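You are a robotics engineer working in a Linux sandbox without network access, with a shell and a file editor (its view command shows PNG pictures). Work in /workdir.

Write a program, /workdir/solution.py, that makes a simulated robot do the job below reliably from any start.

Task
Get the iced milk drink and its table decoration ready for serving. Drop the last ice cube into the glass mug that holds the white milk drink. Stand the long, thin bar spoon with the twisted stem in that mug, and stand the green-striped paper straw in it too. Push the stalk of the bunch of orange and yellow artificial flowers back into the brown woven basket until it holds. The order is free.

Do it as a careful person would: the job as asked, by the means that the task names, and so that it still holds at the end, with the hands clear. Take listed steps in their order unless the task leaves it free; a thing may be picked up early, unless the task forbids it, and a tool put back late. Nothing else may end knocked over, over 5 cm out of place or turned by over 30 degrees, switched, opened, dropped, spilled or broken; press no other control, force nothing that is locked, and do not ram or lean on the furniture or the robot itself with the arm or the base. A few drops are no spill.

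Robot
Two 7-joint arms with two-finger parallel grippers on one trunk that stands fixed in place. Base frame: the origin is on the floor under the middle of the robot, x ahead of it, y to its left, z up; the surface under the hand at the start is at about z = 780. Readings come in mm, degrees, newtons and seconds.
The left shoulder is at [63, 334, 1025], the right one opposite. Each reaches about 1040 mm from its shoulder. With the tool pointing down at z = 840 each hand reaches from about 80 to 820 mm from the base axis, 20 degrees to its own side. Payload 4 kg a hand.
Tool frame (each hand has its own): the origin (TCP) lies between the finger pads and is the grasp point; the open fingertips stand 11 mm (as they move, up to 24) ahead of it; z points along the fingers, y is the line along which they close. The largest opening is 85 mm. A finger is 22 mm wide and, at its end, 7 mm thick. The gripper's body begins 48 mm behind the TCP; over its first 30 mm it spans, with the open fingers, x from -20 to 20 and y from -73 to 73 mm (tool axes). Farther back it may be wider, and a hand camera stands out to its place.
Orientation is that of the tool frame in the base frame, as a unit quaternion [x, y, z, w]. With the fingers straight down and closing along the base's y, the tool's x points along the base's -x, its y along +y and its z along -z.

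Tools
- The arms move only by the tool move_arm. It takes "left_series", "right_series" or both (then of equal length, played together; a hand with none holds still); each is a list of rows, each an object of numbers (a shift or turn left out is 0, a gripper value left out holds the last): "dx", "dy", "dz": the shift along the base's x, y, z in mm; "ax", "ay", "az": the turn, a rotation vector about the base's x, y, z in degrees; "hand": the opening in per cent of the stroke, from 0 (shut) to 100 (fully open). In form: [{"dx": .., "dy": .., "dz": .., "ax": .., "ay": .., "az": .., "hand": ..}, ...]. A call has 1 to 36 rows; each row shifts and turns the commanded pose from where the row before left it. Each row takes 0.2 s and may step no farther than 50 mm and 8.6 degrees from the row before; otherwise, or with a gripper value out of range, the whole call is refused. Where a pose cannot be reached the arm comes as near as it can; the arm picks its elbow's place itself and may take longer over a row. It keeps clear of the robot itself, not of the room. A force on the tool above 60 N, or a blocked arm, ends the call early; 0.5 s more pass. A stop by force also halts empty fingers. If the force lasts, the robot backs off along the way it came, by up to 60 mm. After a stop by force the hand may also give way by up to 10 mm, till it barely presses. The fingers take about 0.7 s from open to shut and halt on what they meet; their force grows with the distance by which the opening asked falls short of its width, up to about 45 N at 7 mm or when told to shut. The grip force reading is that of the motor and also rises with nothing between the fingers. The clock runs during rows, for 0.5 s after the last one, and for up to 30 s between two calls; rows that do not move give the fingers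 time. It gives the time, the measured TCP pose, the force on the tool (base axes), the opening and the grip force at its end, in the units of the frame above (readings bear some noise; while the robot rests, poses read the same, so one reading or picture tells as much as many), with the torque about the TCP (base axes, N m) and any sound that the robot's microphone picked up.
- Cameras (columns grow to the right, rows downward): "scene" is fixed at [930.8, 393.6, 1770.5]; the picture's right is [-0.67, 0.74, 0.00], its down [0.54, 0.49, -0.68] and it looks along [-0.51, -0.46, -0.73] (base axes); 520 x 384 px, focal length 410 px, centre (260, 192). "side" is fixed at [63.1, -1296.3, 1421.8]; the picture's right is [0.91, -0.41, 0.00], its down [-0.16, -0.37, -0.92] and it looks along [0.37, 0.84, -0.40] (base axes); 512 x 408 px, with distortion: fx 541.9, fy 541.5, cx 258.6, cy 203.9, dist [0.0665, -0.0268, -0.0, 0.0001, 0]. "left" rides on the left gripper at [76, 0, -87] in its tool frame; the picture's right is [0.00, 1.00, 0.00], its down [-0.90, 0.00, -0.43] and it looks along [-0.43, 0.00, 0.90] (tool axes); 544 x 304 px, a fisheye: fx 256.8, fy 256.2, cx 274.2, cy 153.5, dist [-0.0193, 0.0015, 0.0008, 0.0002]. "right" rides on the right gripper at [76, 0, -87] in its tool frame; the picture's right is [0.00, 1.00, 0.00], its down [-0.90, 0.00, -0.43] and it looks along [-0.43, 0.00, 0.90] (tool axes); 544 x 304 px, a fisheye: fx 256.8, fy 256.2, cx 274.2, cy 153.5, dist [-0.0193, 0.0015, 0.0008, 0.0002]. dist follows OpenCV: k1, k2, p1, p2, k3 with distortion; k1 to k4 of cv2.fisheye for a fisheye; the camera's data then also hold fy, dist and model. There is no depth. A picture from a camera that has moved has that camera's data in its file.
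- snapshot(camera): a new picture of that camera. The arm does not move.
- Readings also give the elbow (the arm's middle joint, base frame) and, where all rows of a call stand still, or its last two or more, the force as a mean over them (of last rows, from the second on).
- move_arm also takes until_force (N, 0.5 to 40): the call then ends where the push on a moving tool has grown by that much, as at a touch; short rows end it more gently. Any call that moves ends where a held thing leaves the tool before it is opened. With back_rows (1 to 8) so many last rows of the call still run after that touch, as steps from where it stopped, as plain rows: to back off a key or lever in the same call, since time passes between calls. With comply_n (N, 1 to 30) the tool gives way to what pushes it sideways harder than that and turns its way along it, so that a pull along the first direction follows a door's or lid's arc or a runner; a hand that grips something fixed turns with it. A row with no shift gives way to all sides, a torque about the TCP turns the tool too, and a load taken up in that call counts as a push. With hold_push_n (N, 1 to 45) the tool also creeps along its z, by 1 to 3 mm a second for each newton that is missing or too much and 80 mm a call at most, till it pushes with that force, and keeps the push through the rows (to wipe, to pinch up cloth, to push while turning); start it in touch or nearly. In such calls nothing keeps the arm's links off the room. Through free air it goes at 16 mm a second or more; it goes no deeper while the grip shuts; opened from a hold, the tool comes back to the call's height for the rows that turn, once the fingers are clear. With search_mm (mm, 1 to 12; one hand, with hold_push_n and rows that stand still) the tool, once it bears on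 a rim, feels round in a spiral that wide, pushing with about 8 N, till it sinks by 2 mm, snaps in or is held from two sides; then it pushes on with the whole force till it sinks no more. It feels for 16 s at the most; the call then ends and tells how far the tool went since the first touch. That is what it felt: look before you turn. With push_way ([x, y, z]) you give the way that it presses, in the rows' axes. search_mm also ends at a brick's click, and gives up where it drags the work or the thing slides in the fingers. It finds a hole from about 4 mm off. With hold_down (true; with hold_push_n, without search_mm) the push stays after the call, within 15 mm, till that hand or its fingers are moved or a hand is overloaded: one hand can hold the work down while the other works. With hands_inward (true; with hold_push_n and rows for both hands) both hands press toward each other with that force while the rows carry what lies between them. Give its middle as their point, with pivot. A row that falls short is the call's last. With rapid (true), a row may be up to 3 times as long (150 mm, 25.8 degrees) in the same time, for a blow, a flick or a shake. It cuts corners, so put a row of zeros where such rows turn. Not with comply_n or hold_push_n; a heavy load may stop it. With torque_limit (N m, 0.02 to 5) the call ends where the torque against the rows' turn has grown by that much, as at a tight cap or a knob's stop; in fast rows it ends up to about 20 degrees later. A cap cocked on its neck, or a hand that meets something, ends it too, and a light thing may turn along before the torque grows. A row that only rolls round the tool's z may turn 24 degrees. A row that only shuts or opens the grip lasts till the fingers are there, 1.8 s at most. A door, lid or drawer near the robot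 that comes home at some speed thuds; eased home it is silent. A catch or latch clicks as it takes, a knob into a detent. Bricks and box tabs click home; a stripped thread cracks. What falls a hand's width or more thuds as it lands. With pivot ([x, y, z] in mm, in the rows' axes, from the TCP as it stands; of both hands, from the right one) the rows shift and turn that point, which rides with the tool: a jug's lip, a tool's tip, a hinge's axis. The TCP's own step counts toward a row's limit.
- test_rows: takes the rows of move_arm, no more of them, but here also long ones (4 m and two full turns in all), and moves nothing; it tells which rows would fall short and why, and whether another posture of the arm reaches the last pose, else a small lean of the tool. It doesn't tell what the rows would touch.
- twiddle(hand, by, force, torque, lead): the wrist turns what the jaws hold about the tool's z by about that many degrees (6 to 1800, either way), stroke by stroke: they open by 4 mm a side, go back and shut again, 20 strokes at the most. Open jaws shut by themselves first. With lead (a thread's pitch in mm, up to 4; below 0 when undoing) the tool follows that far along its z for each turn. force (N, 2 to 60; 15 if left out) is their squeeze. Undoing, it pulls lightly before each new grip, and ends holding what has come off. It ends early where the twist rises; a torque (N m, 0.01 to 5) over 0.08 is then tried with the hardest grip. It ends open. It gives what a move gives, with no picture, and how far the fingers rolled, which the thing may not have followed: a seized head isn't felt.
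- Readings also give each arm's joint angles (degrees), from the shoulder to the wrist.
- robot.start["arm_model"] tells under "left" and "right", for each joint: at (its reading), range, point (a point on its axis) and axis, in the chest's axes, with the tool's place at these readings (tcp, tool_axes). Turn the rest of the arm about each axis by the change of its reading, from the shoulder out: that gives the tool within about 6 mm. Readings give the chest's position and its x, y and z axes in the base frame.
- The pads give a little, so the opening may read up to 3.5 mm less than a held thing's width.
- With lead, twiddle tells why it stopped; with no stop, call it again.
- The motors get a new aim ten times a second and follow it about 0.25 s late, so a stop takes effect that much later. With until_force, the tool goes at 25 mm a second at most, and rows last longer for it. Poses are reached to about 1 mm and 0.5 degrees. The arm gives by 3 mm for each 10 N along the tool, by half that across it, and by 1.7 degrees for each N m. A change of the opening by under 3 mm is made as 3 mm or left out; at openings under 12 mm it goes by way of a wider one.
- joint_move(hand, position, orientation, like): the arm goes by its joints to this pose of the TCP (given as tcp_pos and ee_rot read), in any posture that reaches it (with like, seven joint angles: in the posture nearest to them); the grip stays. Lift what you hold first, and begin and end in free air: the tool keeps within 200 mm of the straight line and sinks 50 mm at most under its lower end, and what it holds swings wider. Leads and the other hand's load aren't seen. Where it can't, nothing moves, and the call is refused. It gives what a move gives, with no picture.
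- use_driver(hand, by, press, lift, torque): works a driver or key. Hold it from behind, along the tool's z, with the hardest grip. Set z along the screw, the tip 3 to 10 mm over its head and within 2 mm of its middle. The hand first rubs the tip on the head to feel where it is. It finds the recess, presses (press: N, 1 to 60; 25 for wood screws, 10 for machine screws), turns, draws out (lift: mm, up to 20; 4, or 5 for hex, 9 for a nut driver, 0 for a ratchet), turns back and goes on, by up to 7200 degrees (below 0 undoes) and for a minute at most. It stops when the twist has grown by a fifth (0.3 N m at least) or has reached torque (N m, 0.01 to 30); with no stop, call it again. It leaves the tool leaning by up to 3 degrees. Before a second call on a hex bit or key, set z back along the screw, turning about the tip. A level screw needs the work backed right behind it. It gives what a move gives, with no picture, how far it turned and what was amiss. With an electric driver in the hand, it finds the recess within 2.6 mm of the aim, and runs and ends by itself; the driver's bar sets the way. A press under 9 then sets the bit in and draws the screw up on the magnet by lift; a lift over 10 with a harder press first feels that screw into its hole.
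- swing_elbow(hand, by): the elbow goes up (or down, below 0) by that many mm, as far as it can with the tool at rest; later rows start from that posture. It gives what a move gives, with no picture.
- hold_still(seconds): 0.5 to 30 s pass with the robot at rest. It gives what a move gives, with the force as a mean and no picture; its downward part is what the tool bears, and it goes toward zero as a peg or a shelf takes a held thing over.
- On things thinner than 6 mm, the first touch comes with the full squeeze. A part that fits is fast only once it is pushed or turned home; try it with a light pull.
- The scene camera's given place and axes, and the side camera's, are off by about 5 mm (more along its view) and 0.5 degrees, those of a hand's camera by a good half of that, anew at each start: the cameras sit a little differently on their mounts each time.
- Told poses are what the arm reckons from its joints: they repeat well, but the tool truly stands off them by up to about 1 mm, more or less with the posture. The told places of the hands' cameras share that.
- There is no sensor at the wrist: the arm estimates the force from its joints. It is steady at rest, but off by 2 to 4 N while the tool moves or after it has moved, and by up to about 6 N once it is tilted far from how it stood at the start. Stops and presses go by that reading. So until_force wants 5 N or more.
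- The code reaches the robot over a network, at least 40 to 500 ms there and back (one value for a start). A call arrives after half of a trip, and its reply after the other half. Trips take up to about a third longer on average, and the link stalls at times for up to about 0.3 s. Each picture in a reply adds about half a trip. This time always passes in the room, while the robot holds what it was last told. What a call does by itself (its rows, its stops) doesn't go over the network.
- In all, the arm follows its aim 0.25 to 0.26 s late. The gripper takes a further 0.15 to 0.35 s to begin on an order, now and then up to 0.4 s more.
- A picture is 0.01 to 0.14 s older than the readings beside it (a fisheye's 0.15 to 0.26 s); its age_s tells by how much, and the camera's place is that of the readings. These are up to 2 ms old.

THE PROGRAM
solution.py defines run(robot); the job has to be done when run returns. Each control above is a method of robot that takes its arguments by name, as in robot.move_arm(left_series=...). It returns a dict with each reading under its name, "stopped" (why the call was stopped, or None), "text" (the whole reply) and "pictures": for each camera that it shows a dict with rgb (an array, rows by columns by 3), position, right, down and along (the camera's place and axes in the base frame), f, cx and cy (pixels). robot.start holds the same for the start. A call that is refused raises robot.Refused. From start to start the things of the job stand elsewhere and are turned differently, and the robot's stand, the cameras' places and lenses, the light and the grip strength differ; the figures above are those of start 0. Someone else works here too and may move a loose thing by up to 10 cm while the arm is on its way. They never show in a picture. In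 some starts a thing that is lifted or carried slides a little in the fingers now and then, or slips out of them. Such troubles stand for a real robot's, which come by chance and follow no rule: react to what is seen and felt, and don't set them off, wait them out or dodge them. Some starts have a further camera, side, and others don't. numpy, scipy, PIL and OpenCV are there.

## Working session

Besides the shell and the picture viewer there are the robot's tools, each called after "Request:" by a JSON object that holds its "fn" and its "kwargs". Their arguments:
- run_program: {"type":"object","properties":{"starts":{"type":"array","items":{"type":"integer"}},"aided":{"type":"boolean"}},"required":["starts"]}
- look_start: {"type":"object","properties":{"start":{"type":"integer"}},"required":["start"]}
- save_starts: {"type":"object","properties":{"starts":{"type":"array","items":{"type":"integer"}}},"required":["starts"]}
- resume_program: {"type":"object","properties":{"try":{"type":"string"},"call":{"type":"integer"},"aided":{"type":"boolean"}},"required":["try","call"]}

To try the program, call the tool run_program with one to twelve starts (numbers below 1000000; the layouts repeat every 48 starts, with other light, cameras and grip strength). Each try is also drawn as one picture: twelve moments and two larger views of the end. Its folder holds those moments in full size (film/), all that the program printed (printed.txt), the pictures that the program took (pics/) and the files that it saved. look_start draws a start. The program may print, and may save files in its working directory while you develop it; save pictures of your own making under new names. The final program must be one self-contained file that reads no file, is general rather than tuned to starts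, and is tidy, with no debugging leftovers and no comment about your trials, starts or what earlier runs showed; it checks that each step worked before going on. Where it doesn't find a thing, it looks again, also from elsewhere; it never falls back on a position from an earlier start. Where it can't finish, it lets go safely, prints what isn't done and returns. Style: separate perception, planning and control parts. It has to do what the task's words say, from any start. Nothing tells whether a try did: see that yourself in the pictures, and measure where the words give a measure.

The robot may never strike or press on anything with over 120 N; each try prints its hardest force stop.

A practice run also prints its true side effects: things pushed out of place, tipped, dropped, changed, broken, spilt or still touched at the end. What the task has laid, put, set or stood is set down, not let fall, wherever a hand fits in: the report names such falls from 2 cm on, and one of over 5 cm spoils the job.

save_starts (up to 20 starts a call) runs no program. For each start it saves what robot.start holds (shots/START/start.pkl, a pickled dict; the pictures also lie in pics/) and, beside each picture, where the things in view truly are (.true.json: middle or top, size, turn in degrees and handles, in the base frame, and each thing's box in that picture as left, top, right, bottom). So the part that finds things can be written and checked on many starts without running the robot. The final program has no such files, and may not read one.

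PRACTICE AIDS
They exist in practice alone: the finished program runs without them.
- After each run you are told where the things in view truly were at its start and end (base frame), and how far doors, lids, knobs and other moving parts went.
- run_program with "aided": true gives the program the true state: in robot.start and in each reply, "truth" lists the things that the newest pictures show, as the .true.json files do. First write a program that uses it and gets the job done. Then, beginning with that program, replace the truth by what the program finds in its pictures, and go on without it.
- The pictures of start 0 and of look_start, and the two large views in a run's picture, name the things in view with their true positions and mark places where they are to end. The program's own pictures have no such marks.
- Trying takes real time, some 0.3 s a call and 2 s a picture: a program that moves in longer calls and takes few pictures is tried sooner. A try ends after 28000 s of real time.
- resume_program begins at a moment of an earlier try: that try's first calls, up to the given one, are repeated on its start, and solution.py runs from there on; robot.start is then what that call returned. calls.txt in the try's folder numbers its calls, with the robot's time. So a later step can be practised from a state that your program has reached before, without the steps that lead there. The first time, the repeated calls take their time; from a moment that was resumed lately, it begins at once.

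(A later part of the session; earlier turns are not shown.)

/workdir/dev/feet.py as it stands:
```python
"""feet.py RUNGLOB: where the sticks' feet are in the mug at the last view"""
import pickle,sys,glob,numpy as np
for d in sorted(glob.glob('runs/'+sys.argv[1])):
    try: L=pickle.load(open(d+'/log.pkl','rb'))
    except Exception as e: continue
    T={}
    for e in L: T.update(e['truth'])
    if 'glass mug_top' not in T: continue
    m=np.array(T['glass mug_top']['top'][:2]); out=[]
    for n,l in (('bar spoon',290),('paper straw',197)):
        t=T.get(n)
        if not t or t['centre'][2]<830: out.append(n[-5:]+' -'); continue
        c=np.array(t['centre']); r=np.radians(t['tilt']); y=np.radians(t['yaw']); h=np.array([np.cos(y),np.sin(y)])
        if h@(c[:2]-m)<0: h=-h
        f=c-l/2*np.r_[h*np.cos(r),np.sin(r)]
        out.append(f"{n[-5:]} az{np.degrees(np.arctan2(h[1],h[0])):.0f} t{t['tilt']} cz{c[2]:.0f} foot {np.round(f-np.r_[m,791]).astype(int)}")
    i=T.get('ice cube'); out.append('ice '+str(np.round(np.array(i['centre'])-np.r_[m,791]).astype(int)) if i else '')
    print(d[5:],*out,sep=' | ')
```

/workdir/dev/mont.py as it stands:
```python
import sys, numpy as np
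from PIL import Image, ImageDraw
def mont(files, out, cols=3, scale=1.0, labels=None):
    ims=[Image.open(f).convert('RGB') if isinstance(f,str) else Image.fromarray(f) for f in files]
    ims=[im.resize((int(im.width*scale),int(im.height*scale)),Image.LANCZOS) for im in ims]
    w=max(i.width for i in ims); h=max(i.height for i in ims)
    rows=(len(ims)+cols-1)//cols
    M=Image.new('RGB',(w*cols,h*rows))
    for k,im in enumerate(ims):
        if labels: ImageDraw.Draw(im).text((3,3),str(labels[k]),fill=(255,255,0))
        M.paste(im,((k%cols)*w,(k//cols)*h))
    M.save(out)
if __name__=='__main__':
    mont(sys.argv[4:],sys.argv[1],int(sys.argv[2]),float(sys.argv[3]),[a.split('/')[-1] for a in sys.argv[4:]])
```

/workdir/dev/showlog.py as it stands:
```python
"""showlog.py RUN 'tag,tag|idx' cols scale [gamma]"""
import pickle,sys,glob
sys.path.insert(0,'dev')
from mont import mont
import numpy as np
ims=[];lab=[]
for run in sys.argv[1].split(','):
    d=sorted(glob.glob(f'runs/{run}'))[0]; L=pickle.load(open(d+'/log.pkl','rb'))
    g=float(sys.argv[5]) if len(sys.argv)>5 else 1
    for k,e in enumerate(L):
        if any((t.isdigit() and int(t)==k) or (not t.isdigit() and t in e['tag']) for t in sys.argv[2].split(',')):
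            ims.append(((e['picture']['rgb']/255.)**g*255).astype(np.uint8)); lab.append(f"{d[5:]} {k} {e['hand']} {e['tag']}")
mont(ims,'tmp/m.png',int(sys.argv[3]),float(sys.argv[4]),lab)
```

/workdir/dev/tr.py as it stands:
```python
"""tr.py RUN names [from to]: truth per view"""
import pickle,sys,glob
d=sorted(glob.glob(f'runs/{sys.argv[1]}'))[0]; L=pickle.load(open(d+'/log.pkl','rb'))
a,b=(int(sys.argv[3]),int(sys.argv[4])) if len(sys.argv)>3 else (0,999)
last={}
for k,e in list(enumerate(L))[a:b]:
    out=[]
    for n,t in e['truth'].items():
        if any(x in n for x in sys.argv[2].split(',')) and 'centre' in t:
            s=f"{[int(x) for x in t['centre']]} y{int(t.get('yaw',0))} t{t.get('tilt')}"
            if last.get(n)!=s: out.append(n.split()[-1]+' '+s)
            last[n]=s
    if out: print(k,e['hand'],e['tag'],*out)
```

Request:
{"fn": "run_program", "kwargs": {"starts": [100,101,102,103,143,110], "aided": true}}

```text
start 100: the program ran to its end; ended at 720 s after 436 calls; force stops 0; side effects: none; picture: runs/050_start100/film.png
truly, at the start (base frame, mm): ice cube middle [822.0, -274.0, 796.0], turned 143.0 degrees; glass mug middle [375.0, 53.0, 846.0], turned -80.0 degrees; bar spoon middle [443.0, -215.0, 784.0], turned 0.0 degrees; glass mug top [371.0, 76.0, 791.0], turned -80.0 degrees; paper straw middle [449.0, -339.0, 783.0], turned -110.0 degrees; woven flower basket middle [867.0, -129.0, 826.0], turned -172.0 degrees; artificial flower bunch middle [478.0, 304.0, 836.0], turned -138.0 degrees
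truly, at the end (base frame, mm): ice cube middle [356.0, 89.0, 835.0], turned 156.0 degrees; glass mug middle [375.0, 53.0, 846.0], turned -80.0 degrees; bar spoon middle [364.0, 116.0, 916.0], turned -80.0 degrees; glass mug top [371.0, 76.0, 791.0], turned -80.0 degrees; paper straw middle [351.0, 89.0, 880.0], turned 104.0 degrees; woven flower basket middle [865.0, -131.0, 826.0], turned -173.0 degrees
truly, parts that move: golden syrup bottle flip lid turns from 0 (shut) to 150 (open) degrees: -0 at the start, -0 to -0 on the way, -0 at the end; dial turns from 0 (shut) to 355 (open) degrees: 0 at the start, 0 to 0 on the way, 0 at the end; kitchen scale tare button slides from 0 (shut) to 2 (open) mm: -0 at the start, -0 to -0 on the way, -0 at the end
bunch: the fingers stand at 35 mm and do not hold the bunch
bunch: the fingers stand at 35 mm and do not hold the bunch
bunch: the fingers stand at 35 mm and do not hold the bunch
bunch: the fingers stand at 35 mm and do not hold the bunch
The drink and its decoration are ready.

start 101: the program ran to its end; ended at 539 s after 276 calls; force stops 0; side effects: none; picture: runs/050_start101/film.png
truly, at the start (base frame, mm): ice cube middle [772.0, -374.0, 796.0], turned 143.0 degrees; glass mug middle [428.0, -18.0, 846.0], turned 1.0 degrees; bar spoon middle [360.0, -497.0, 784.0], turned -88.0 degrees; glass mug top [404.0, -18.0, 791.0], turned 1.0 degrees; paper straw middle [301.0, -191.0, 783.0], turned -83.0 degrees; woven flower basket middle [597.0, -241.0, 826.0], turned -39.0 degrees; artificial flower bunch middle [428.0, 204.0, 836.0], turned -138.0 degrees; clear plastic tub middle [650.0, 0.0, 812.0], turned -88.0 degrees; coconut jelly middle [649.0, 0.0, 790.0]
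truly, at the end (base frame, mm): ice cube middle [396.0, 1.0, 835.0], turned 114.0 degrees; glass mug middle [428.0, -18.0, 846.0], turned 1.0 degrees; bar spoon middle [407.0, 22.0, 917.0], turned -92.0 degrees; glass mug top [404.0, -18.0, 791.0], turned 1.0 degrees; paper straw middle [416.0, 1.0, 879.0], turned -86.0 degrees; woven flower basket middle [599.0, -240.0, 826.0], turned -37.0 degrees; artificial flower bunch middle [584.0, -247.0, 877.0], turned -96.0 degrees
truly, parts that move: golden syrup bottle flip lid turns from 0 (shut) to 150 (open) degrees: -0 at the start, -0 to -0 on the way, -0 at the end; dial turns from 0 (shut) to 355 (open) degrees: 0 at the start, 0 to 0 on the way, 0 at the end; kitchen scale tare button slides from 0 (shut) to 2 (open) mm: -0 at the start, -0 to -0 on the way, -0 at the end
The drink and its decoration are ready.

start 102: the program ran to its end; ended at 497 s after 310 calls; force stops 0; side effects: none; picture: runs/050_start102/film.png
truly, at the start (base frame, mm): ice cube middle [822.0, -274.0, 796.0], turned 143.0 degrees; glass mug middle [378.0, 41.0, 846.0], turned -157.0 degrees; bar spoon middle [381.0, -379.0, 784.0], turned -54.0 degrees; glass mug top [400.0, 50.0, 791.0], turned -157.0 degrees; paper straw middle [496.0, -140.0, 783.0], turned 118.0 degrees; woven flower basket middle [865.0, -102.0, 826.0], turned 176.0 degrees; artificial flower bunch middle [478.0, 304.0, 836.0], turned -138.0 degrees; spoon middle [670.0, -320.0, 789.0], turned -4.0 degrees
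truly, at the end (base frame, mm): ice cube middle [394.0, 39.0, 835.0], turned 151.0 degrees; glass mug middle [378.0, 41.0, 846.0], turned -157.0 degrees; bar spoon middle [396.0, -439.0, 784.0], turned -56.0 degrees; glass mug top [400.0, 50.0, 791.0], turned -157.0 degrees; paper straw middle [384.0, 65.0, 879.0], turned -12.0 degrees; woven flower basket middle [864.0, -99.0, 826.0], turned 179.0 degrees
truly, parts that move: dial turns from 0 (shut) to 355 (open) degrees: 0 at the start, 0 to 0 on the way, 0 at the end; golden syrup bottle flip lid turns from 0 (shut) to 150 (open) degrees: -0 at the start, -0 to -0 on the way, -0 at the end; kitchen scale tare button slides from 0 (shut) to 2 (open) mm: -0 at the start, -0 to -0 on the way, -0 at the end
bunch: the fingers stand at 36 mm and do not hold the bunch
bunch: the fingers stand at 36 mm and do not hold the bunch
spoon: the fingers meet something on their way to the spoon
spoon: the spoon has slipped out of the right hand
The drink and its decoration are ready.

start 103: the program ran to its end; ended at 538 s after 309 calls; force stops 0; side effects: none; picture: runs/050_start103/film.png
truly, at the start (base frame, mm): ice cube middle [772.0, -324.0, 796.0], turned 143.0 degrees; glass mug middle [371.0, 46.0, 846.0], turned 30.0 degrees; bar spoon middle [307.0, -358.0, 784.0], turned 72.0 degrees; glass mug top [350.0, 34.0, 791.0], turned 30.0 degrees; paper straw middle [364.0, -150.0, 783.0], turned -15.0 degrees; woven flower basket middle [582.0, -221.0, 826.0], turned -166.0 degrees; artificial flower bunch middle [428.0, 254.0, 836.0], turned -138.0 degrees; clear plastic tub middle [650.0, 50.0, 812.0], turned -88.0 degrees
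truly, at the end (base frame, mm): ice cube middle [337.0, 47.0, 835.0], turned 142.0 degrees; glass mug middle [371.0, 46.0, 846.0], turned 30.0 degrees; bar spoon middle [344.0, 74.0, 917.0], turned -82.0 degrees; glass mug top [350.0, 34.0, 791.0], turned 30.0 degrees; paper straw middle [355.0, 54.0, 881.0], turned -65.0 degrees; woven flower basket middle [582.0, -222.0, 826.0], turned -163.0 degrees; dial middle [590.0, -640.0, 828.0], turned to 0.0 degrees (shut 0.0, open 355.0); artificial flower bunch middle [568.0, -229.0, 877.0], turned -94.0 degrees
truly, parts that move: dial turns from 0 (shut) to 355 (open) degrees: 0 at the start, 0 to 0 on the way, 0 at the end; golden syrup bottle flip lid turns from 0 (shut) to 150 (open) degrees: -0 at the start, -0 to -0 on the way, -0 at the end; kitchen scale tare button slides from 0 (shut) to 2 (open) mm: -0 at the start, -0 to -0 on the way, -0 at the end
ice: the ice has been moved
The drink and its decoration are ready.

start 143: the program ran to its end; ended at 916 s after 543 calls; force stops 0; side effects: glass mug tipped; long spoon on the floor; bowl ice on the floor; spilled 198 ml or g; glass mug was pushed out of place; something was spilt; picture: runs/050_start143/film.png
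truly, at the start (base frame, mm): ice cube middle [772.0, -274.0, 796.0], turned 143.0 degrees; glass mug middle [381.0, 91.0, 846.0], turned 111.0 degrees; bar spoon middle [359.0, -195.0, 784.0], turned -102.0 degrees; glass mug top [390.0, 69.0, 791.0], turned 111.0 degrees; paper straw middle [445.0, -345.0, 783.0], turned 85.0 degrees; woven flower basket middle [523.0, -142.0, 826.0], turned 22.0 degrees; artificial flower bunch middle [428.0, 304.0, 836.0], turned -138.0 degrees; spoon middle [620.0, -320.0, 789.0], turned -4.0 degrees; clear plastic tub middle [650.0, 100.0, 812.0], turned -88.0 degrees
truly, at the end (base frame, mm): ice cube middle [184.0, 879.0, 12.0], turned 144.0 degrees; glass mug middle [310.0, 119.0, 812.0], turned 60.0 degrees; bar spoon middle [257.0, -862.0, 4.0], turned 95.0 degrees; glass mug top [346.0, 72.0, 817.0], turned 60.0 degrees; paper straw middle [445.0, -346.0, 783.0], turned 86.0 degrees; woven flower basket middle [526.0, -138.0, 826.0], turned 26.0 degrees; dial middle [590.0, -590.0, 828.0], turned to 0.0 degrees (shut 0.0, open 355.0); kitchen timer middle [590.0, -590.0, 797.0], turned -90.0 degrees
truly, parts that move: dial turns from 0 (shut) to 355 (open) degrees: 0 at the start, 0 to 0 on the way, 0 at the end; golden syrup bottle flip lid turns from 0 (shut) to 150 (open) degrees: -0 at the start, -0 to -0 on the way, -0 at the end; kitchen scale tare button slides from 0 (shut) to 2 (open) mm: -0 at the start, -0 to -0 on the way, -0 at the end
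spoon: the mug is not seen where it was
spoon: the mug is nowhere to be seen
straw: the mug is nowhere to be seen
Not done: stand the bar spoon in the mug; stand the straw in the mug

start 110: the program ran to its end; ended at 591 s after 296 calls; force stops 0; side effects: none; picture: runs/050_start110/film.png
truly, at the start (base frame, mm): ice cube middle [822.0, -324.0, 796.0], turned 143.0 degrees; glass mug middle [369.0, 104.0, 846.0], turned -54.0 degrees; bar spoon middle [340.0, -320.0, 784.0], turned 107.0 degrees; glass mug top [355.0, 123.0, 791.0], turned -54.0 degrees; paper straw middle [540.0, -198.0, 783.0], turned -33.0 degrees; woven flower basket middle [885.0, -165.0, 826.0], turned -86.0 degrees; artificial flower bunch middle [478.0, 254.0, 836.0], turned -138.0 degrees
truly, at the end (base frame, mm): ice cube middle [343.0, 138.0, 835.0], turned 130.0 degrees; glass mug middle [369.0, 104.0, 846.0], turned -54.0 degrees; bar spoon middle [348.0, 163.0, 916.0], turned -79.0 degrees; glass mug top [355.0, 123.0, 791.0], turned -54.0 degrees; paper straw middle [361.0, 145.0, 880.0], turned -66.0 degrees; woven flower basket middle [881.0, -163.0, 826.0], turned -85.0 degrees
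truly, parts that move: golden syrup bottle flip lid turns from 0 (shut) to 150 (open) degrees: -0 at the start, -0 to -0 on the way, -0 at the end; dial turns from 0 (shut) to 355 (open) degrees: 0 at the start, 0 to 0 on the way, 0 at the end; kitchen scale tare button slides from 0 (shut) to 2 (open) mm: -0 at the start, -0 to -0 on the way, -0 at the end
The drink and its decoration are ready.
```

```bash
cd /workdir && python dev/feet.py '050*'; for s in 100 102 143; do echo == $s; grep -E "FOUND|TROUBLE|short|slid|pressed|followed|stopped" runs/050_start$s/trace.txt | cut -c1-170; done
```

```text
050_start100 | spoon az100 t61 cz916 foot [  5 -29  -2] | straw az104 t69 cz880 foot [-11 -21  -3] | ice [-15  13  44]
050_start101 | spoon az88 t61 cz917 foot [  1 -30  -1] | straw az94 t72 cz879 foot [ 14 -11  -6] | ice [-8 19 44]
050_start102 | spoon - | straw az168 t62 cz879 foot [29  5  1] | ice [ -6 -11  44]
050_start103 | spoon az98 t61 cz917 foot [  4 -30  -1] | straw az115 t72 cz881 foot [18 -8 -4] | ice [-13  13  44]
050_start110 | spoon az101 t60 cz916 foot [  7 -31  -1] | straw az114 t71 cz880 foot [19 -7 -4] | ice [-12  15  44]
050_start143 | spoon - | straw - | ice [-162  807 -779]
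== 100
    FOUND mug [370.  75. 912.] err [-0.8 -1.4] scores 0.62 0.37 0.26 0.25 0.24 0.15
    FOUND basket [ 868. -131.  842.] err [ 1.  -2.2] scores 0.37 0.25 0.25 0.10 0.10 0.09
    FOUND ice [ 823. -275.  796.] err [ 0.8 -1.3  0. ] scores 0.50 0.30 0.29 0.23 -0.15 -0.23
    FOUND bunch [491. 283. 847.] err [ 0.1 -1.2  1.2] scores 0.87
    NOTFOUND spoon None true [ 443. -215.  784.] scores 0.26 0.25 0.25 0.22 0.21
    FOUND straw [ 449. -341.  783.] err [-0.3 -1.8  0. ] scores 0.50 0.50 -0.05 -0.05 -0.06
    FOUND ice [ 822. -275.  796.] err [ 0. -1.  0.] scores 0.64 0.64 0.20 0.02 0.01 -0.09
    FOUND ice [ 823. -276.  796.] err [ 0.6 -1.9  0. ] scores 0.60 0.58 0.35 0.24 0.24 0.13
    FOUND mug [371.  75. 912.] err [-0. -1.] scores 0.60 0.60 0.29 0.29 0.25 0.24
    FOUND mug [370.  75. 912.] err [-1.3 -1.3] scores 0.67 0.67 0.25 0.23 0.22 0.21
    FOUND bunch [491. 283. 848.] err [ 0.2 -0.9  2.3] scores 0.88
    FOUND bunch [492. 279. 848.] err [ 0.9 -5.   2.2] scores 0.83
    followed 0.9333333333333333
    followed 0.88
    FOUND basket [ 865. -130.  842.] err [-1.6 -0.8] scores 0.70
    followed 0.8866666666666667
    FOUND basket [ 864. -130.  842.] err [-2.6 -1.1] scores 0.70
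    short -0.2 [1.3, -0.9, 0.1]
    FOUND bunch [ 866. -150.  936.] err [-0.6 -1.1  0.8] scores 0.88
    FOUND bunch [ 866. -149.  935.] err [-0.1  0.8  0. ] scores 0.84
    FOUND bunch [ 866. -149.  936.] err [-0.5 -0.6  0.7] scores 0.88
    FOUND bunch [ 867. -149.  934.] err [ 0.3  1.1 -0.2] scores 0.84
    FOUND bunch [ 866. -149.  935.] err [-0.1 -0.5  0.5] scores 0.88
    FOUND bunch [ 866. -149.  934.] err [-0.   1.  -0.1] scores 0.84
    TROUBLE the fingers stand at 35 mm and do not hold the bunch
    FOUND bunch [490. 280. 848.] err [ 0.7 -1.   1.6] scores 0.85
    FOUND bunch [490. 281. 847.] err [ 0.  -0.7  1.2] scores 0.89
    FOUND bunch [494. 276. 847.] err [ 3.7 -6.7  1.4] BIG scores 0.82
    followed 0.94
    followed 0.84
    FOUND basket [ 865. -133.  842.] err [-1.5 -0.1] scores 0.69
    followed 0.8733333333333333
    FOUND basket [ 864. -134.  842.] err [-2.  -0.6] scores 0.70
    short 0.1 [0.1, -1.0, 0.5]
    FOUND bunch [ 866. -153.  934.] err [-0.   0.4 -1. ] scores 0.85
    FOUND bunch [ 867. -152.  932.] err [ 0.3  2.7 -2.2] scores 0.79
    FOUND bunch [ 867. -153.  934.] err [-0.5 -0.3 -0.5] scores 0.86
    FOUND bunch [ 867. -153.  933.] err [-0.1  1.4 -1.5] scores 0.81
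[415.0] rows right 1 p [854.5, -151.7, 990.6] q [-4, 60, 2, 45, -62, 62, 84] F [1.9, 1.1, -1.5] w 19.9 37.9 stopped in row 1 (right hand): the held thing left the tool; t
[427.3] rows right 10 {'until_force': 8} p [842.8, -130.3, 961.3] q [1, 56, 2, 56, -60, 51, 92] F [-0.3, 0.9, -0.4] w 19.9 37.6 stopped in row 9 (right hand): the force o
    slid to 7.7
    pressed to 3.3 True 21.5
    FOUND bunch [ 857. -143.  903.] err [-1.1 -0.4  1.5] scores 0.83
    NOTFOUND spoon None true [ 443. -215.  784.] scores 0.21 0.19 0.18 0.18 0.16
    FOUND spoon [ 444. -216.  783.] err [ 1.1 -0.5 -1. ] scores 0.48 0.34 0.19 0.18 0.17
    FOUND spoon [ 444. -216.  783.] err [ 0.5 -1.2 -1. ] scores 0.50 0.50 0.19 0.19 0.19 0.18
    FOUND spoon [ 442. -215.  783.] err [-1.5  0.2 -1. ] scores 0.50 0.50 0.19 0.19 0.16 0.16
    FOUND mug [370.  73. 912.] err [-0.7 -2.6] scores 0.53 0.53 0.31 0.26 0.25 0.24
    FOUND spoon [ 363.  123. 1092.] err [0.4 1.1 1.5] scores 0.24 0.24
    FOUND mug [370.  73. 912.] err [-1.3 -2.8] scores 0.51 0.51 0.27 0.27 0.25 0.22
    FOUND mug [370.  74. 912.] err [-0.8 -1.7] scores 0.62 0.62 0.23 0.21 0.20 0.18
    FOUND spoon [364. 116. 915.] err [-0.4  0.4 -0.7] scores 0.24 0.21 0.14 0.13
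    FOUND straw [ 449. -340.  783.] err [ 0.1 -1.   0. ] scores 0.49 0.49 0.08 0.08 0.07 0.07
    FOUND straw [ 449. -339.  783.] err [ 0.2 -0.2  0. ] scores 0.53 0.52 0.20 0.19 0.08 0.08
    FOUND mug [369.  74. 912.] err [-1.8 -2. ] scores 0.57 0.57 0.23 0.23 0.22 0.20
    FOUND straw [ 349.   95. 1051.] err [ 0.3  0.3 -0.4] scores 0.43 0.42
    FOUND mug [370.  73. 912.] err [-0.9 -2.8] scores 0.55 0.55 0.29 0.27 0.26 0.26
    FOUND mug [370.  75. 912.] err [-1.  -1.3] scores 0.61 0.61 0.22 0.22 0.21 0.21
    FOUND spoon [362. 117. 917.] err [-1.7  0.6  1.4] scores 0.29 0.29 0.28 0.28
    FOUND straw [350.  89. 881.] err [-1.2  0.1  0.9] scores 0.58 0.56 0.56 0.52
== 102
    FOUND mug [400.  50. 912.] err [-0.4 -0.4] scores 0.60 0.29 0.24 0.23 0.22 0.16
    FOUND basket [ 865. -102.  842.] err [ 0.2 -0.3] scores 0.37 0.25 0.21 0.13 0.09 0.08
    FOUND ice [ 822. -274.  796.] err [-0.2 -0.   0. ] scores 0.50 0.34 0.24 -0.26 -0.28 -0.30
    FOUND bunch [492. 283. 846.] err [ 0.7 -0.6  0.9] scores 0.88
    FOUND spoon [ 381. -380.  783.] err [ 0.3 -1.3 -1. ] scores 0.56 0.37 0.27 0.26 0.26
    FOUND straw [ 496. -140.  783.] err [0.  0.4 0. ] scores 0.44 0.44 -0.04 -0.04 -0.04
    FOUND ice [ 822. -274.  796.] err [ 0.4 -0.2  0. ] scores 0.63 0.63 0.09 0.01 -0.13 -0.26
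    FOUND ice [ 823. -275.  796.] err [ 1.  -1.3  0. ] scores 0.58 0.57 0.32 0.18 0.17 0.15
    FOUND mug [400.  50. 912.] err [-0.   0.3] scores 0.59 0.59 0.34 0.32 0.28 0.26
    FOUND mug [400.  49. 912.] err [ 0.1 -1.1] scores 0.69 0.69 0.28 0.25 0.25 0.25
    FOUND bunch [492. 284. 847.] err [ 0.6 -0.2  1.5] scores 0.88
    FOUND bunch [495. 280. 847.] err [ 3.1 -4.5  1.8] scores 0.84
    followed 0.9666666666666667
    followed 0.9133333333333333
    FOUND basket [ 865. -103.  842.] err [-0.5 -0.6] scores 0.69
    followed 0.9133333333333333
    FOUND basket [ 864. -103.  842.] err [-1.3 -1.3] scores 0.68
    short 0.2 [0.4, -2.3, -2.6]
    FOUND bunch [ 863. -123.  935.] err [-0.5  1.5  0.7] scores 0.86
    FOUND bunch [ 864. -122.  933.] err [-0.5  2.4 -0.2] scores 0.84
    FOUND bunch [ 863. -123.  935.] err [-0.7  0.6  0.8] scores 0.87
    FOUND bunch [ 864. -122.  933.] err [-0.4  2.7 -0.2] scores 0.84
    FOUND bunch [ 863. -122.  935.] err [-0.6  1.1  0.8] scores 0.87
    FOUND bunch [ 863. -122.  933.] err [-1.   2.5 -0. ] scores 0.84
[275.4] rows right 9 {'until_force': 8} p [839.3, -90.3, 963.0] q [8, 56, 6, 48, -47, 53, 74] F [-2.0, 0.3, 2.8] w 20.1 39.8 stopped in row 9 (right hand): the force on t
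    slid to 8.0
    pressed to 5.3 True 26.4
    FOUND bunch [ 854. -109.  904.] err [-2.7  1.1  2.6] scores 0.82
    FOUND spoon [ 384. -383.  783.] err [ 3.  -3.8 -1. ] scores 0.42 0.42 0.25 0.24 0.19 0.18
    FOUND spoon [ 384. -381.  783.] err [ 2.7 -2.  -1. ] scores 0.43 0.43 0.24 0.18 0.17 0.16
[326.9] rows right 11 {'until_force': 12} p [344.9, -327.3, 807.2] q [8, 24, 10, 135, -11, 22, 138] F [-0.8, 0.7, 1.2] w 28.5 0.0 stopped in row 11 (right hand): the forc
    TROUBLE the fingers meet something on their way to the spoon
    FOUND spoon [ 395. -442.  783.] err [ 0.5 -0.2 -1. ] scores 0.59 0.24 0.22 0.18 0.17 0.10
    FOUND spoon [ 396. -443.  783.] err [ 0.5 -0.9 -1. ] scores 0.54 0.54 0.25 0.24 0.24 0.22
    FOUND spoon [ 397. -443.  783.] err [ 1.9 -1.  -1. ] scores 0.58 0.58 0.27 0.23 0.17 0.17
[356.9] rows right 17 p [358.5, -388.0, 882.0] q [3, 14, 16, 127, -6, 40, 143] F [-0.5, 0.2, -1.2] w 0.0 35.0 stopped in row 7 (right hand): the held thing left the tool;
    TROUBLE the spoon has slipped out of the right hand
    FOUND mug [400.  49. 912.] err [ 0.3 -1.4] scores 0.67 0.67 0.21 0.20 0.19 0.18
    NOTFOUND spoon None true [ 396. -439.  784.] scores 0.21 0.20 0.10
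    FOUND mug [401.  49. 912.] err [ 0.6 -1.4] scores 0.67 0.67 0.21 0.21 0.20 0.19
    FOUND spoon [373.  17. 932.] err [-23.4 455.9 147.8] BIG scores 0.23 0.17 0.11
    FOUND straw [ 495. -139.  783.] err [-0.5  0.8  0. ] scores 0.50 0.50 0.05 0.05 0.04 0.04
    FOUND straw [ 494. -137.  783.] err [-1.6  2.6  0. ] scores 0.52 0.52 0.16 0.16 0.09 0.08
    FOUND mug [400.  50. 912.] err [-0.2 -0.5] scores 0.43 0.43 0.26 0.26 0.23 0.21
    FOUND straw [ 389.   76. 1050.] err [-0.6  0.4 -3.7] scores 0.43 0.42
    FOUND mug [400.  49. 912.] err [-0.3 -1. ] scores 0.42 0.42 0.31 0.25 0.24 0.24
    FOUND mug [400.  49. 912.] err [ 0.3 -1.2] scores 0.66 0.66 0.22 0.22 0.21 0.19
    FOUND spoon [366.  62. 932.] err [-30.2 501.3 148.4] BIG scores 0.41 0.23 0.12 -0.00
    FOUND straw [384.  65. 880.] err [ 0.3 -0.   1.2] scores 0.34 0.31 0.30 0.12
== 143
    FOUND mug [389.  68. 912.] err [-1.1 -0.8] scores 0.65 0.30 0.24 0.24 0.24 0.23
    FOUND basket [ 521. -143.  842.] err [-1.7 -0.9] scores 0.53 0.25 0.25 0.15 0.14 0.11
    FOUND ice [ 772. -274.  796.] err [-0.1 -0.   0. ] scores 0.54 0.31 0.24 0.23 0.07 -0.06
    FOUND bunch [441. 284. 848.] err [-0.1 -0.3  1.5] scores 0.87
    FOUND spoon [ 358. -196.  783.] err [-1.3 -1.2 -1. ] scores 0.49 0.35 0.25 0.24 0.23
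    FOUND straw [ 445. -346.  783.] err [-0.5 -0.6  0. ] scores 0.55 0.55 0.00 0.00 -0.04
    FOUND ice [ 772. -275.  796.] err [-0.5 -0.5  0. ] scores 0.62 0.62 0.11 0.08 -0.20 -0.25
    FOUND ice [ 770. -273.  796.] err [-2.1  1.3  0. ] scores 0.56 0.56 0.19 0.08 0.07 0.05
    FOUND mug [388.  69. 912.] err [-1.6 -0.2] scores 0.55 0.55 0.26 0.25 0.25 0.24
    FOUND mug [389.  69. 912.] err [-1.1  0.1] scores 0.65 0.65 0.29 0.24 0.18 0.17
    FOUND bunch [441. 285. 846.] err [-0.4  0.5  0.6] scores 0.88
    FOUND bunch [444. 280. 848.] err [ 1.8 -4.6  2.4] scores 0.83
    followed 0.9533333333333334
    followed 0.8
    FOUND basket [ 521. -141.  842.] err [-1.6  0.7] scores 0.71
    followed 0.8266666666666667
    FOUND basket [ 521. -141.  842.] err [-1.5  0.7] scores 0.71
    short 0.2 [1.9, 0.7, -0.1]
    FOUND bunch [ 518. -163.  935.] err [-1.2  1.  -1.4] scores 0.87
    FOUND bunch [ 518. -163.  934.] err [-1.1  2.2 -2.1] scores 0.86
[261.4] rows right 9 {'until_force': 8} p [505.7, -122.2, 974.3] q [20, 28, -10, 84, 7, 68, 55] F [-1.4, 1.6, 0.9] w 19.8 45.1 stopped in row 6 (right hand): the force on
    slid to 16.0
    pressed to 0.4 True 7.1
    FOUND bunch [ 517. -147.  904.] err [-1.6  3.2  2.2] scores 0.82
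    FOUND spoon [ 359. -194.  783.] err [-0.3  0.6 -1. ] scores 0.50 0.50 0.22 0.22 0.20 0.19
    FOUND spoon [ 360. -195.  783.] err [ 0.6 -0.3 -1. ] scores 0.57 0.57 0.27 0.20 0.20 0.20
    NOTFOUND mug None true [346.  72. 817.] scores 0.34 0.30 0.26 0.26 0.26 0.25
    TROUBLE the mug is not seen where it was
    NOTFOUND mug None true [346.  72. 817.] scores 0.33 0.21 0.21 0.20 0.18 0.16
    NOTFOUND mug None true [346.  72. 817.] scores 0.35 0.28 0.28 0.27 0.26 0.20
    NOTFOUND mug None true [346.  72. 817.] scores 0.24 0.20 0.19 0.18 0.17 0.16
    NOTFOUND mug None true [346.  72. 817.] scores 0.22 0.21 0.20 0.20 0.20 0.16
    NOTFOUND mug None true [346.  72. 817.] scores 0.26 0.25 0.24 0.24 0.24 0.22
    NOTFOUND mug None true [346.  72. 817.] scores 0.31 0.25 0.19 0.19 0.18 0.16
    NOTFOUND mug None true [346.  72. 817.] scores 0.28 0.23 0.22 0.17 0.16 0.14
    NOTFOUND mug None true [346.  72. 817.] scores 0.22 0.20 0.19 0.18 0.17 0.14
    NOTFOUND mug None true [346.  72. 817.] scores 0.28 0.26 0.23 0.22 0.18 0.18
    NOTFOUND mug None true [346.  72. 817.] scores 0.36 0.31 0.29 0.24 0.22 0.20
    NOTFOUND mug None true [346.  72. 817.] scores 0.30 0.23 0.22 0.19 0.19 0.18
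    NOTFOUND mug None true [346.  72. 817.] scores 0.33 0.30 0.26 0.23 0.22 0.21
    NOTFOUND mug None true [346.  72. 817.] scores 0.27 0.24 0.21 0.18 0.18 0.17
    NOTFOUND mug None true [346.  72. 817.] scores 0.26 0.22 0.21 0.21 0.20 0.16
    NOTFOUND mug None true [346.  72. 817.] scores 0.32 0.26 0.25 0.25 0.25 0.24
    NOTFOUND mug None true [346.  72. 817.] scores 0.32 0.26 0.23 0.19 0.19 0.18
    NOTFOUND mug None true [346.  72. 817.] scores 0.32 0.31 0.25 0.24 0.22 0.20
[526.9] rows left 1 p [690.3, 534.0, 1047.8] q [5, 32, 27, 75, 0, 48, -67] F [-0.4, 1.0, 1.8] w 85.1 0.0 heard: thud stopped in row 1 (right hand): the held thing left th
    NOTFOUND mug None true [346.  72. 817.] scores 0.31 0.28 0.23 0.22 0.18 0.07
    NOTFOUND mug None true [346.  72. 817.] scores 0.26 0.23 0.23 0.21 0.19 0.18
    NOTFOUND mug None true [346.  72. 817.] scores 0.30 0.29 0.23 0.22 0.19 0.16
    NOTFOUND mug None true [346.  72. 817.] scores 0.40 0.23 0.22 0.21 0.21 0.19
    FOUND straw [ 444. -344.  783.] err [-0.7  1.4  0. ] scores 0.50 0.50 0.05 0.05 0.05 0.05
    FOUND straw [ 445. -341.  783.] err [-0.1  4.3  0. ] scores 0.54 0.54 0.24 0.20 0.14 0.08
    NOTFOUND mug None true [346.  72. 817.] scores 0.31 0.29 0.28 0.24 0.22 0.22
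    NOTFOUND mug None true [346.  72. 817.] scores 0.27 0.27 0.26 0.25 0.22 0.21
    NOTFOUND mug None true [346.  72. 817.] scores 0.20 0.19 0.19 0.18 0.18 0.16
    NOTFOUND mug None true [346.  72. 817.] scores 0.26 0.25 0.24 0.23 0.22 0.22
    NOTFOUND mug None true [346.  72. 817.] scores 0.32 0.29 0.27 0.26 0.24 0.24
    NOTFOUND mug None true [346.  72. 817.] scores 0.30 0.22 0.22 0.20 0.17 0.16
    NOTFOUND mug None true [346.  72. 817.] scores 0.24 0.20 0.18 0.17 0.16 0.16
    NOTFOUND mug None true [346.  72. 817.] scores 0.25 0.21 0.19 0.19 0.19 0.17
    NOTFOUND mug None true [346.  72. 817.] scores 0.25 0.25 0.21 0.21 0.19 0.18
    NOTFOUND mug None true [346.  72. 817.] scores 0.24 0.23 0.21 0.20 0.20 0.19
    NOTFOUND mug None true [346.  72. 817.] scores 0.24 0.20 0.20 0.18 0.18 0.18
    NOTFOUND mug None true [346.  72. 817.] scores 0.27 0.26 0.25 0.18 0.16 0.16
    NOTFOUND mug None true [346.  72. 817.] scores 0.31 0.29 0.22 0.22 0.20 0.19
    NOTFOUND mug None true [346.  72. 817.] scores 0.26 0.24 0.21 0.20 0.19 0.16
    NOTFOUND mug None true [346.  72. 817.] scores 0.31 0.31 0.29 0.27 0.21 0.21
    NOTFOUND mug None true [346.  72. 817.] scores 0.30 0.23 0.20 0.18 0.15 0.14
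    NOTFOUND mug None true [346.  72. 817.] scores 0.31 0.29 0.29 0.22 0.21 0.21
    NOTFOUND mug None true [346.  72. 817.] scores 0.32 0.27 0.23 0.21 0.19 0.17
    NOTFOUND mug None true [346.  72. 817.] scores 0.31 0.23 0.23 0.22 0.21 0.20
    NOTFOUND mug None true [346.  72. 817.] scores 0.35 0.27 0.23 0.21 0.21 0.21
    NOTFOUND mug None true [346.  72. 817.] scores 0.24 0.23 0.23 0.22 0.19 0.16
    NOTFOUND mug None true [346.  72. 817.] scores 0.29 0.28 0.27 0.25 0.23 0.22
```

View /workdir/runs/050_start143/film.png

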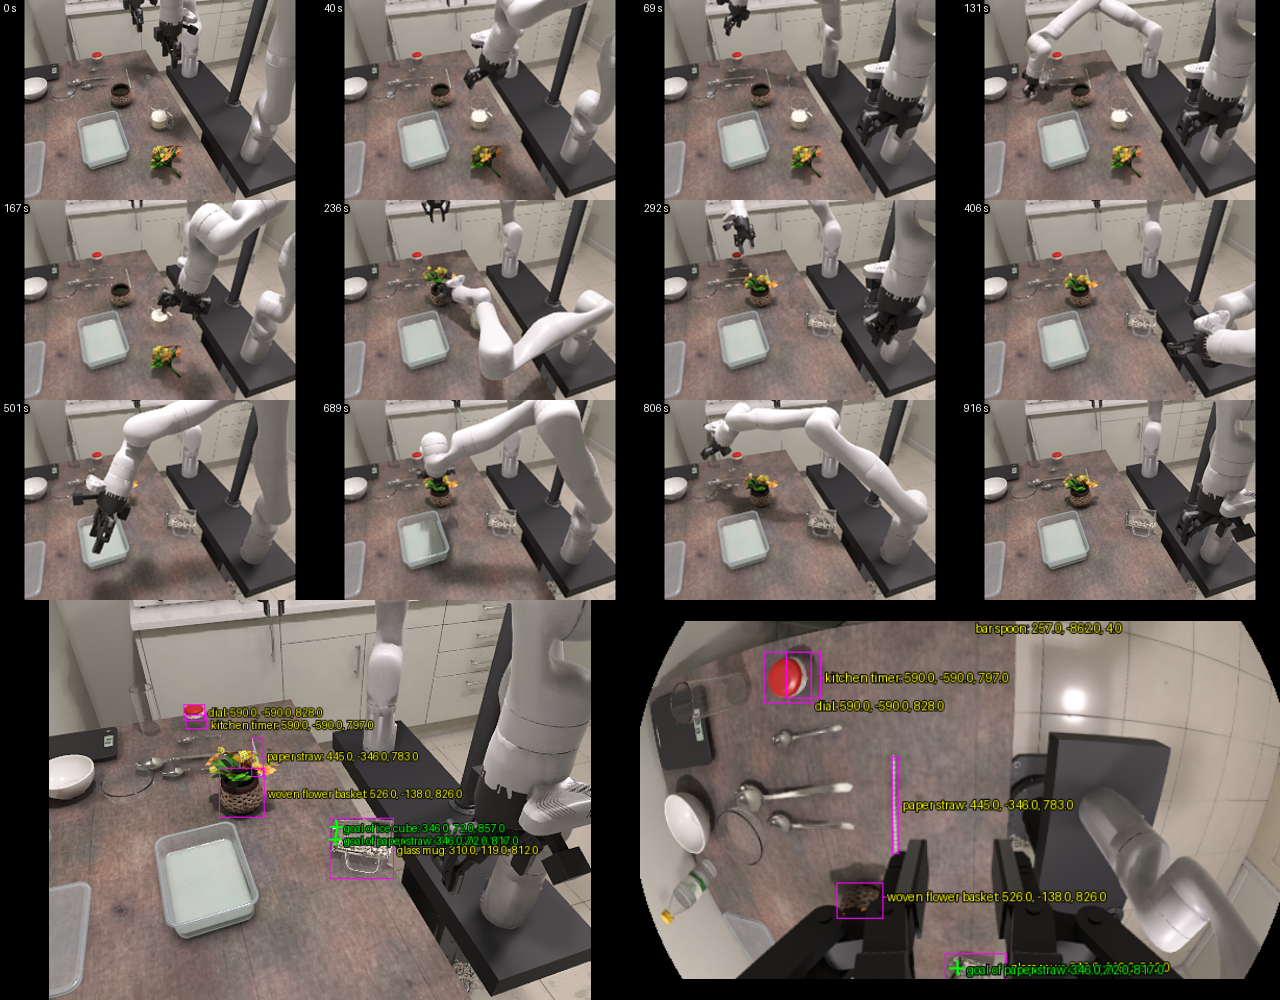

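```bash
cd /workdir && python dev/tr.py 050_start143 mug,basket 0 45; awk '/hover hole/{f=1} f' runs/050_start143/trace.txt | head -60 | cut -c1-200
```

```text
0 left survey mug [381, 91, 846] y111 t0 basket [523, -142, 826] y22 t0
25 left entered basket [524, -144, 826] y22 t0
31 left backed mug [310, 119, 812] y60 t85 basket [525, -144, 826] y22 t0
32 right inspect basket [526, -138, 826] y26 t0
    view 23 left hover hole
    followed 0.8
    FOUND basket [ 521. -141.  842.] err [-1.6  0.7] scores 0.71
[214.9] rows left 6 p [516.9, -131.7, 933.0] q [-11, 70, -74, 114, -26, -29, 90] F [0.7, 1.1, -0.5] w 9.0 44.4
[216.6] rows left 3 {'until_force': 10} p [520.3, -138.5, 912.2] q [-10, 74, -74, 113, -24, -30, 91] F [0.6, 1.5, -0.7] w 9.0 44.3
    view 24 left slit 15
    followed 0.8266666666666667
    FOUND basket [ 521. -141.  842.] err [-1.5  0.7] scores 0.71
[219.7] rows left 4 p [516.1, -128.8, 894.7] q [-11, 76, -73, 115, -21, -32, 91] F [0.1, 2.4, -1.1] w 9.0 45.4
[221.4] rows left 5 p [516.4, -128.8, 887.7] q [-11, 78, -73, 115, -19, -32, 91] F [1.7, 1.0, 4.1] w 9.0 44.6
[223.8] rows left 8 p [519.5, -134.6, 884.5] q [-10, 78, -72, 114, -19, -32, 91] F [0.6, 1.6, 0.2] w 9.0 44.6
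[225.1] rows left 3 p [518.7, -134.2, 879.4] q [-10, 78, -72, 114, -18, -32, 91] F [2.0, 0.6, 0.0] w 9.0 44.8
    view 25 left entered
    short 0.2 [1.9, 0.7, -0.1]
[229.9] rows left 7 p [516.8, -130.2, 882.1] q [-13, 87, -76, 116, -9, -35, 92] F [-0.1, 1.2, -1.1] w 9.0 44.8
    view 26 left handover
[232.6] rows right 1 p [330.1, -500.0, 1149.9] q [-15, 0, 17, 87, 0, 92, 122] F [-0.4, 0.7, -0.6] w 43.5 0.1
    ranked right 150 [(110, 14), (115, 15), (115, 15), (110, 17)]
[235.6] hop right p [464.6, -358.1, 1137.4] q [2, 12, 6, 76, 1, 92, 91] F [-1.8, 0.2, 0.2] w 43.5 0.1
[238.0] hop right p [512.4, -143.3, 1109.0] q [15, 24, -11, 64, 3, 91, 60] F [-1.2, 1.7, -0.1] w 43.5 0.0
    view 27 right hover bunch
    FOUND bunch [ 518. -163.  935.] err [-1.2  1.  -1.4] scores 0.87
[241.4] rows right 4 p [512.9, -152.2, 1043.0] q [10, 25, -12, 76, -1, 78, 65] F [-0.5, 1.4, 0.0] w 43.5 0.0
    view 28 right near bunch
    FOUND bunch [ 518. -163.  934.] err [-1.1  2.2 -2.1] scores 0.86
[244.2] rows right 1 p [514.2, -155.7, 1043.3] q [8, 24, -12, 77, -3, 77, 68] F [-0.4, 1.8, 0.3] w 43.5 0.1
[247.1] rows right 11 {'until_force': 12} p [513.1, -149.5, 995.1] q [8, 26, -12, 84, -3, 69, 68] F [0.1, 1.5, 2.8] w 43.5 0.4
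    view 29 right at bunch
[250.1] rows right 1 p [512.5, -149.2, 996.0] q [8, 26, -12, 83, -3, 69, 67] F [-1.5, -0.6, 4.4] w 19.8 44.7
    view 30 right shut crown
[253.0] rows left 1 p [516.9, -129.8, 881.8] q [-13, 87, -76, 116, -9, -36, 92] F [0.4, 1.7, -1.4] w 22.4 0.1
[255.8] rows left 10 p [462.9, -8.7, 927.4] q [-32, 80, -78, 134, -11, -34, 91] F [1.2, 2.0, -0.5] w 22.4 0.0
    view 31 left backed
[259.5] rows right 7 p [505.1, -122.5, 992.4] q [20, 27, -10, 82, 7, 71, 55] F [-1.4, -0.1, -0.9] w 19.8 45.2
[261.4] rows right 9 {'until_force': 8} p [505.7, -122.2, 974.3] q [20, 28, -10, 84, 7, 68, 55] F [-1.4, 1.6, 0.9] w 19.8 45.1 stopped in row 6 (right hand): the force on the tool changed by as much a
    slid to 16.0
[263.0] rows right 4 p [505.6, -122.2, 973.6] q [20, 28, -10, 84, 7, 67, 55] F [-2.8, 0.6, 15.8] w 19.8 44.9
[264.5] rows right 4 p [505.7, -122.8, 958.7] q [20, 29, -10, 86, 8, 66, 55] F [-1.1, 2.2, 7.1] w 19.5 44.9 heard: snap
    pressed to 0.4 True 7.1
[265.5] rows right 1 p [505.1, -123.7, 959.4] q [20, 29, -10, 85, 8, 66, 54] F [-0.5, 3.1, -0.8] w 19.5 44.9
[266.8] rows right 1 p [505.0, -123.8, 960.2] q [20, 29, -10, 85, 8, 66, 54] F [-1.1, 2.2, 0.6] w 33.6 0.0
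[268.9] rows right 7 p [503.3, -122.1, 1019.9] q [20, 26, -10, 78, 7, 76, 55] F [-0.7, 1.1, -0.5] w 33.6 0.0
[271.3] rows right 8 p [503.4, -121.9, 1100.4] q [20, 25, -11, 66, 7, 90, 56] F [-0.5, 1.2, -1.4] w 33.6 0.1
[274.0] rows left 10 p [463.1, -8.3, 1067.8] q [-39, 54, -91, 128, -27, -17, 82] F [0.2, 2.3, -0.9] w 22.4 0.0
    ranked left 4 [(3, 26), (0, 26), (0, 26), (0, 26)]
[276.5] hop left p [510.5, 71.5, 1047.7] q [-48, 41, -80, 118, -19, 11, 90] F [0.2, 1.9, -1.5] w 22.4 0.1
[278.8] hop left p [524.5, 214.0, 1033.7] q [-58, 29, -69, 107, -12, 38, 100] F [-0.5, 1.4, -0.6] w 22.4 0.1
[281.1] hop left p [467.2, 384.1, 1064.4] q [-66, 15, -56, 96, -6, 66, 112] F [-0.1, 0.7, -1.0] w 22.4 0.0
[283.4] hop left p [329.7, 499.9, 1150.6] q [-77, 3, -47, 86, 2, 93, 121] F [0.6, 1.2, -0.8] w 22.4 0.1
[285.1] rows right 1 p [503.5, -122.2, 1099.9] q [20, 25, -11, 66, 7, 90, 56] F [-0.2, 0.8, -0.7] w 84.8 0.1
    ranked right 96 [(26, 3), (26, 3), (38, 7), (38, 8)]
[286.6] hop right p [501.4, -75.7, 1058.0] q [28, 32, -12, 63, 15, 91, 60] F [-0.9, 0.7, -0.4] w 84.8 0.0
    view 32 right inspect
    ranked right 84 [(51, 15), (51, 16), (50, 16), (50, 16)]
[291.8] hop right p [550.0, -240.9, 1040.1] q [-20, 30, -9, 82, -38, 79, 54] F [-2.0, 2.5, 0.1] w 84.8 0.0
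    view 33 right inspect
    FOUND bunch [ 517. -147.  904.] err [-1.6  3.2  2.2] scores 0.82
[295.8] rows right 1 p [549.6, -240.7, 1040.3] q [-20, 31, -9, 82, -38, 80, 53] F [-1.1, 2.6, 0.3] w 27.5 0.0
    ranked right 30 [(4, 188), (4, 196), (4, 199), (4, 200)]
[298.8] hop right p [433.4, -161.4, 1002.8] q [1, 19, -15, 95, -13, 70, 42] F [0.3, 0.6, -0.9] w 27.5 0.1
```

```bash
cd /workdir && grep -n -E "view|ranked" runs/050_start100/trace.txt | awk '/handover/{f=1} f' | head -40 | cut -c1-120; python dev/showlog.py 050_start100 "27,28,29,30,31,32" 2 1.1
```

```text
129:    view 26 left handover
131:    ranked right 150 [(103, 87), (103, 88), (104, 88), (104, 88)]
134:    view 27 right hover bunch
137:    view 28 right near bunch
141:    view 29 right at bunch
147:    ranked right 150 [(103, 70), (103, 74), (104, 76), (104, 81)]
149:    view 30 right hover bunch
152:    view 31 right near bunch
156:    view 32 right at bunch
162:    ranked right 150 [(103, 71), (103, 71), (104, 77), (104, 77)]
164:    view 33 right hover bunch
167:    view 34 right near bunch
171:    view 35 right at bunch
176:    ranked right 4 [(0, 20), (0, 20), (0, 20), (0, 20)]
182:    ranked left 12 [(7, 49), (7, 49), (7, 50), (7, 50)]
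187:    view 36 left put back
192:    ranked left 96 [(13, 6), (24, 7), (24, 7), (1, 8)]
194:    view 37 left inspect
195:    ranked left 84 [(50, 10), (50, 10), (62, 10), (62, 11)]
197:    view 38 left inspect
200:    ranked left 14 [(1, 18), (1, 18), (1, 18), (1, 18)]
202:    view 39 left hover bunch
205:    view 40 left near bunch
209:    view 41 left at bunch
211:    view 42 left shut bunch
213:    view 43 left up bunch
214:    view 44 left held bunch
216:    ranked left 17 [(4, 19), (4, 19), (4, 19), (4, 19)]
219:    view 45 left hover hole
224:    view 46 left slit 15
231:    view 47 left entered
234:    view 48 left handover
236:    ranked right 150 [(104, 83), (104, 83), (103, 85), (103, 85)]
239:    view 49 right hover bunch
242:    view 50 right near bunch
246:    view 51 right at bunch
252:    ranked right 150 [(104, 67), (104, 67), (103, 71), (104, 71)]
254:    view 52 right hover bunch
257:    view 53 right near bunch
261:    view 54 right at bunch
```

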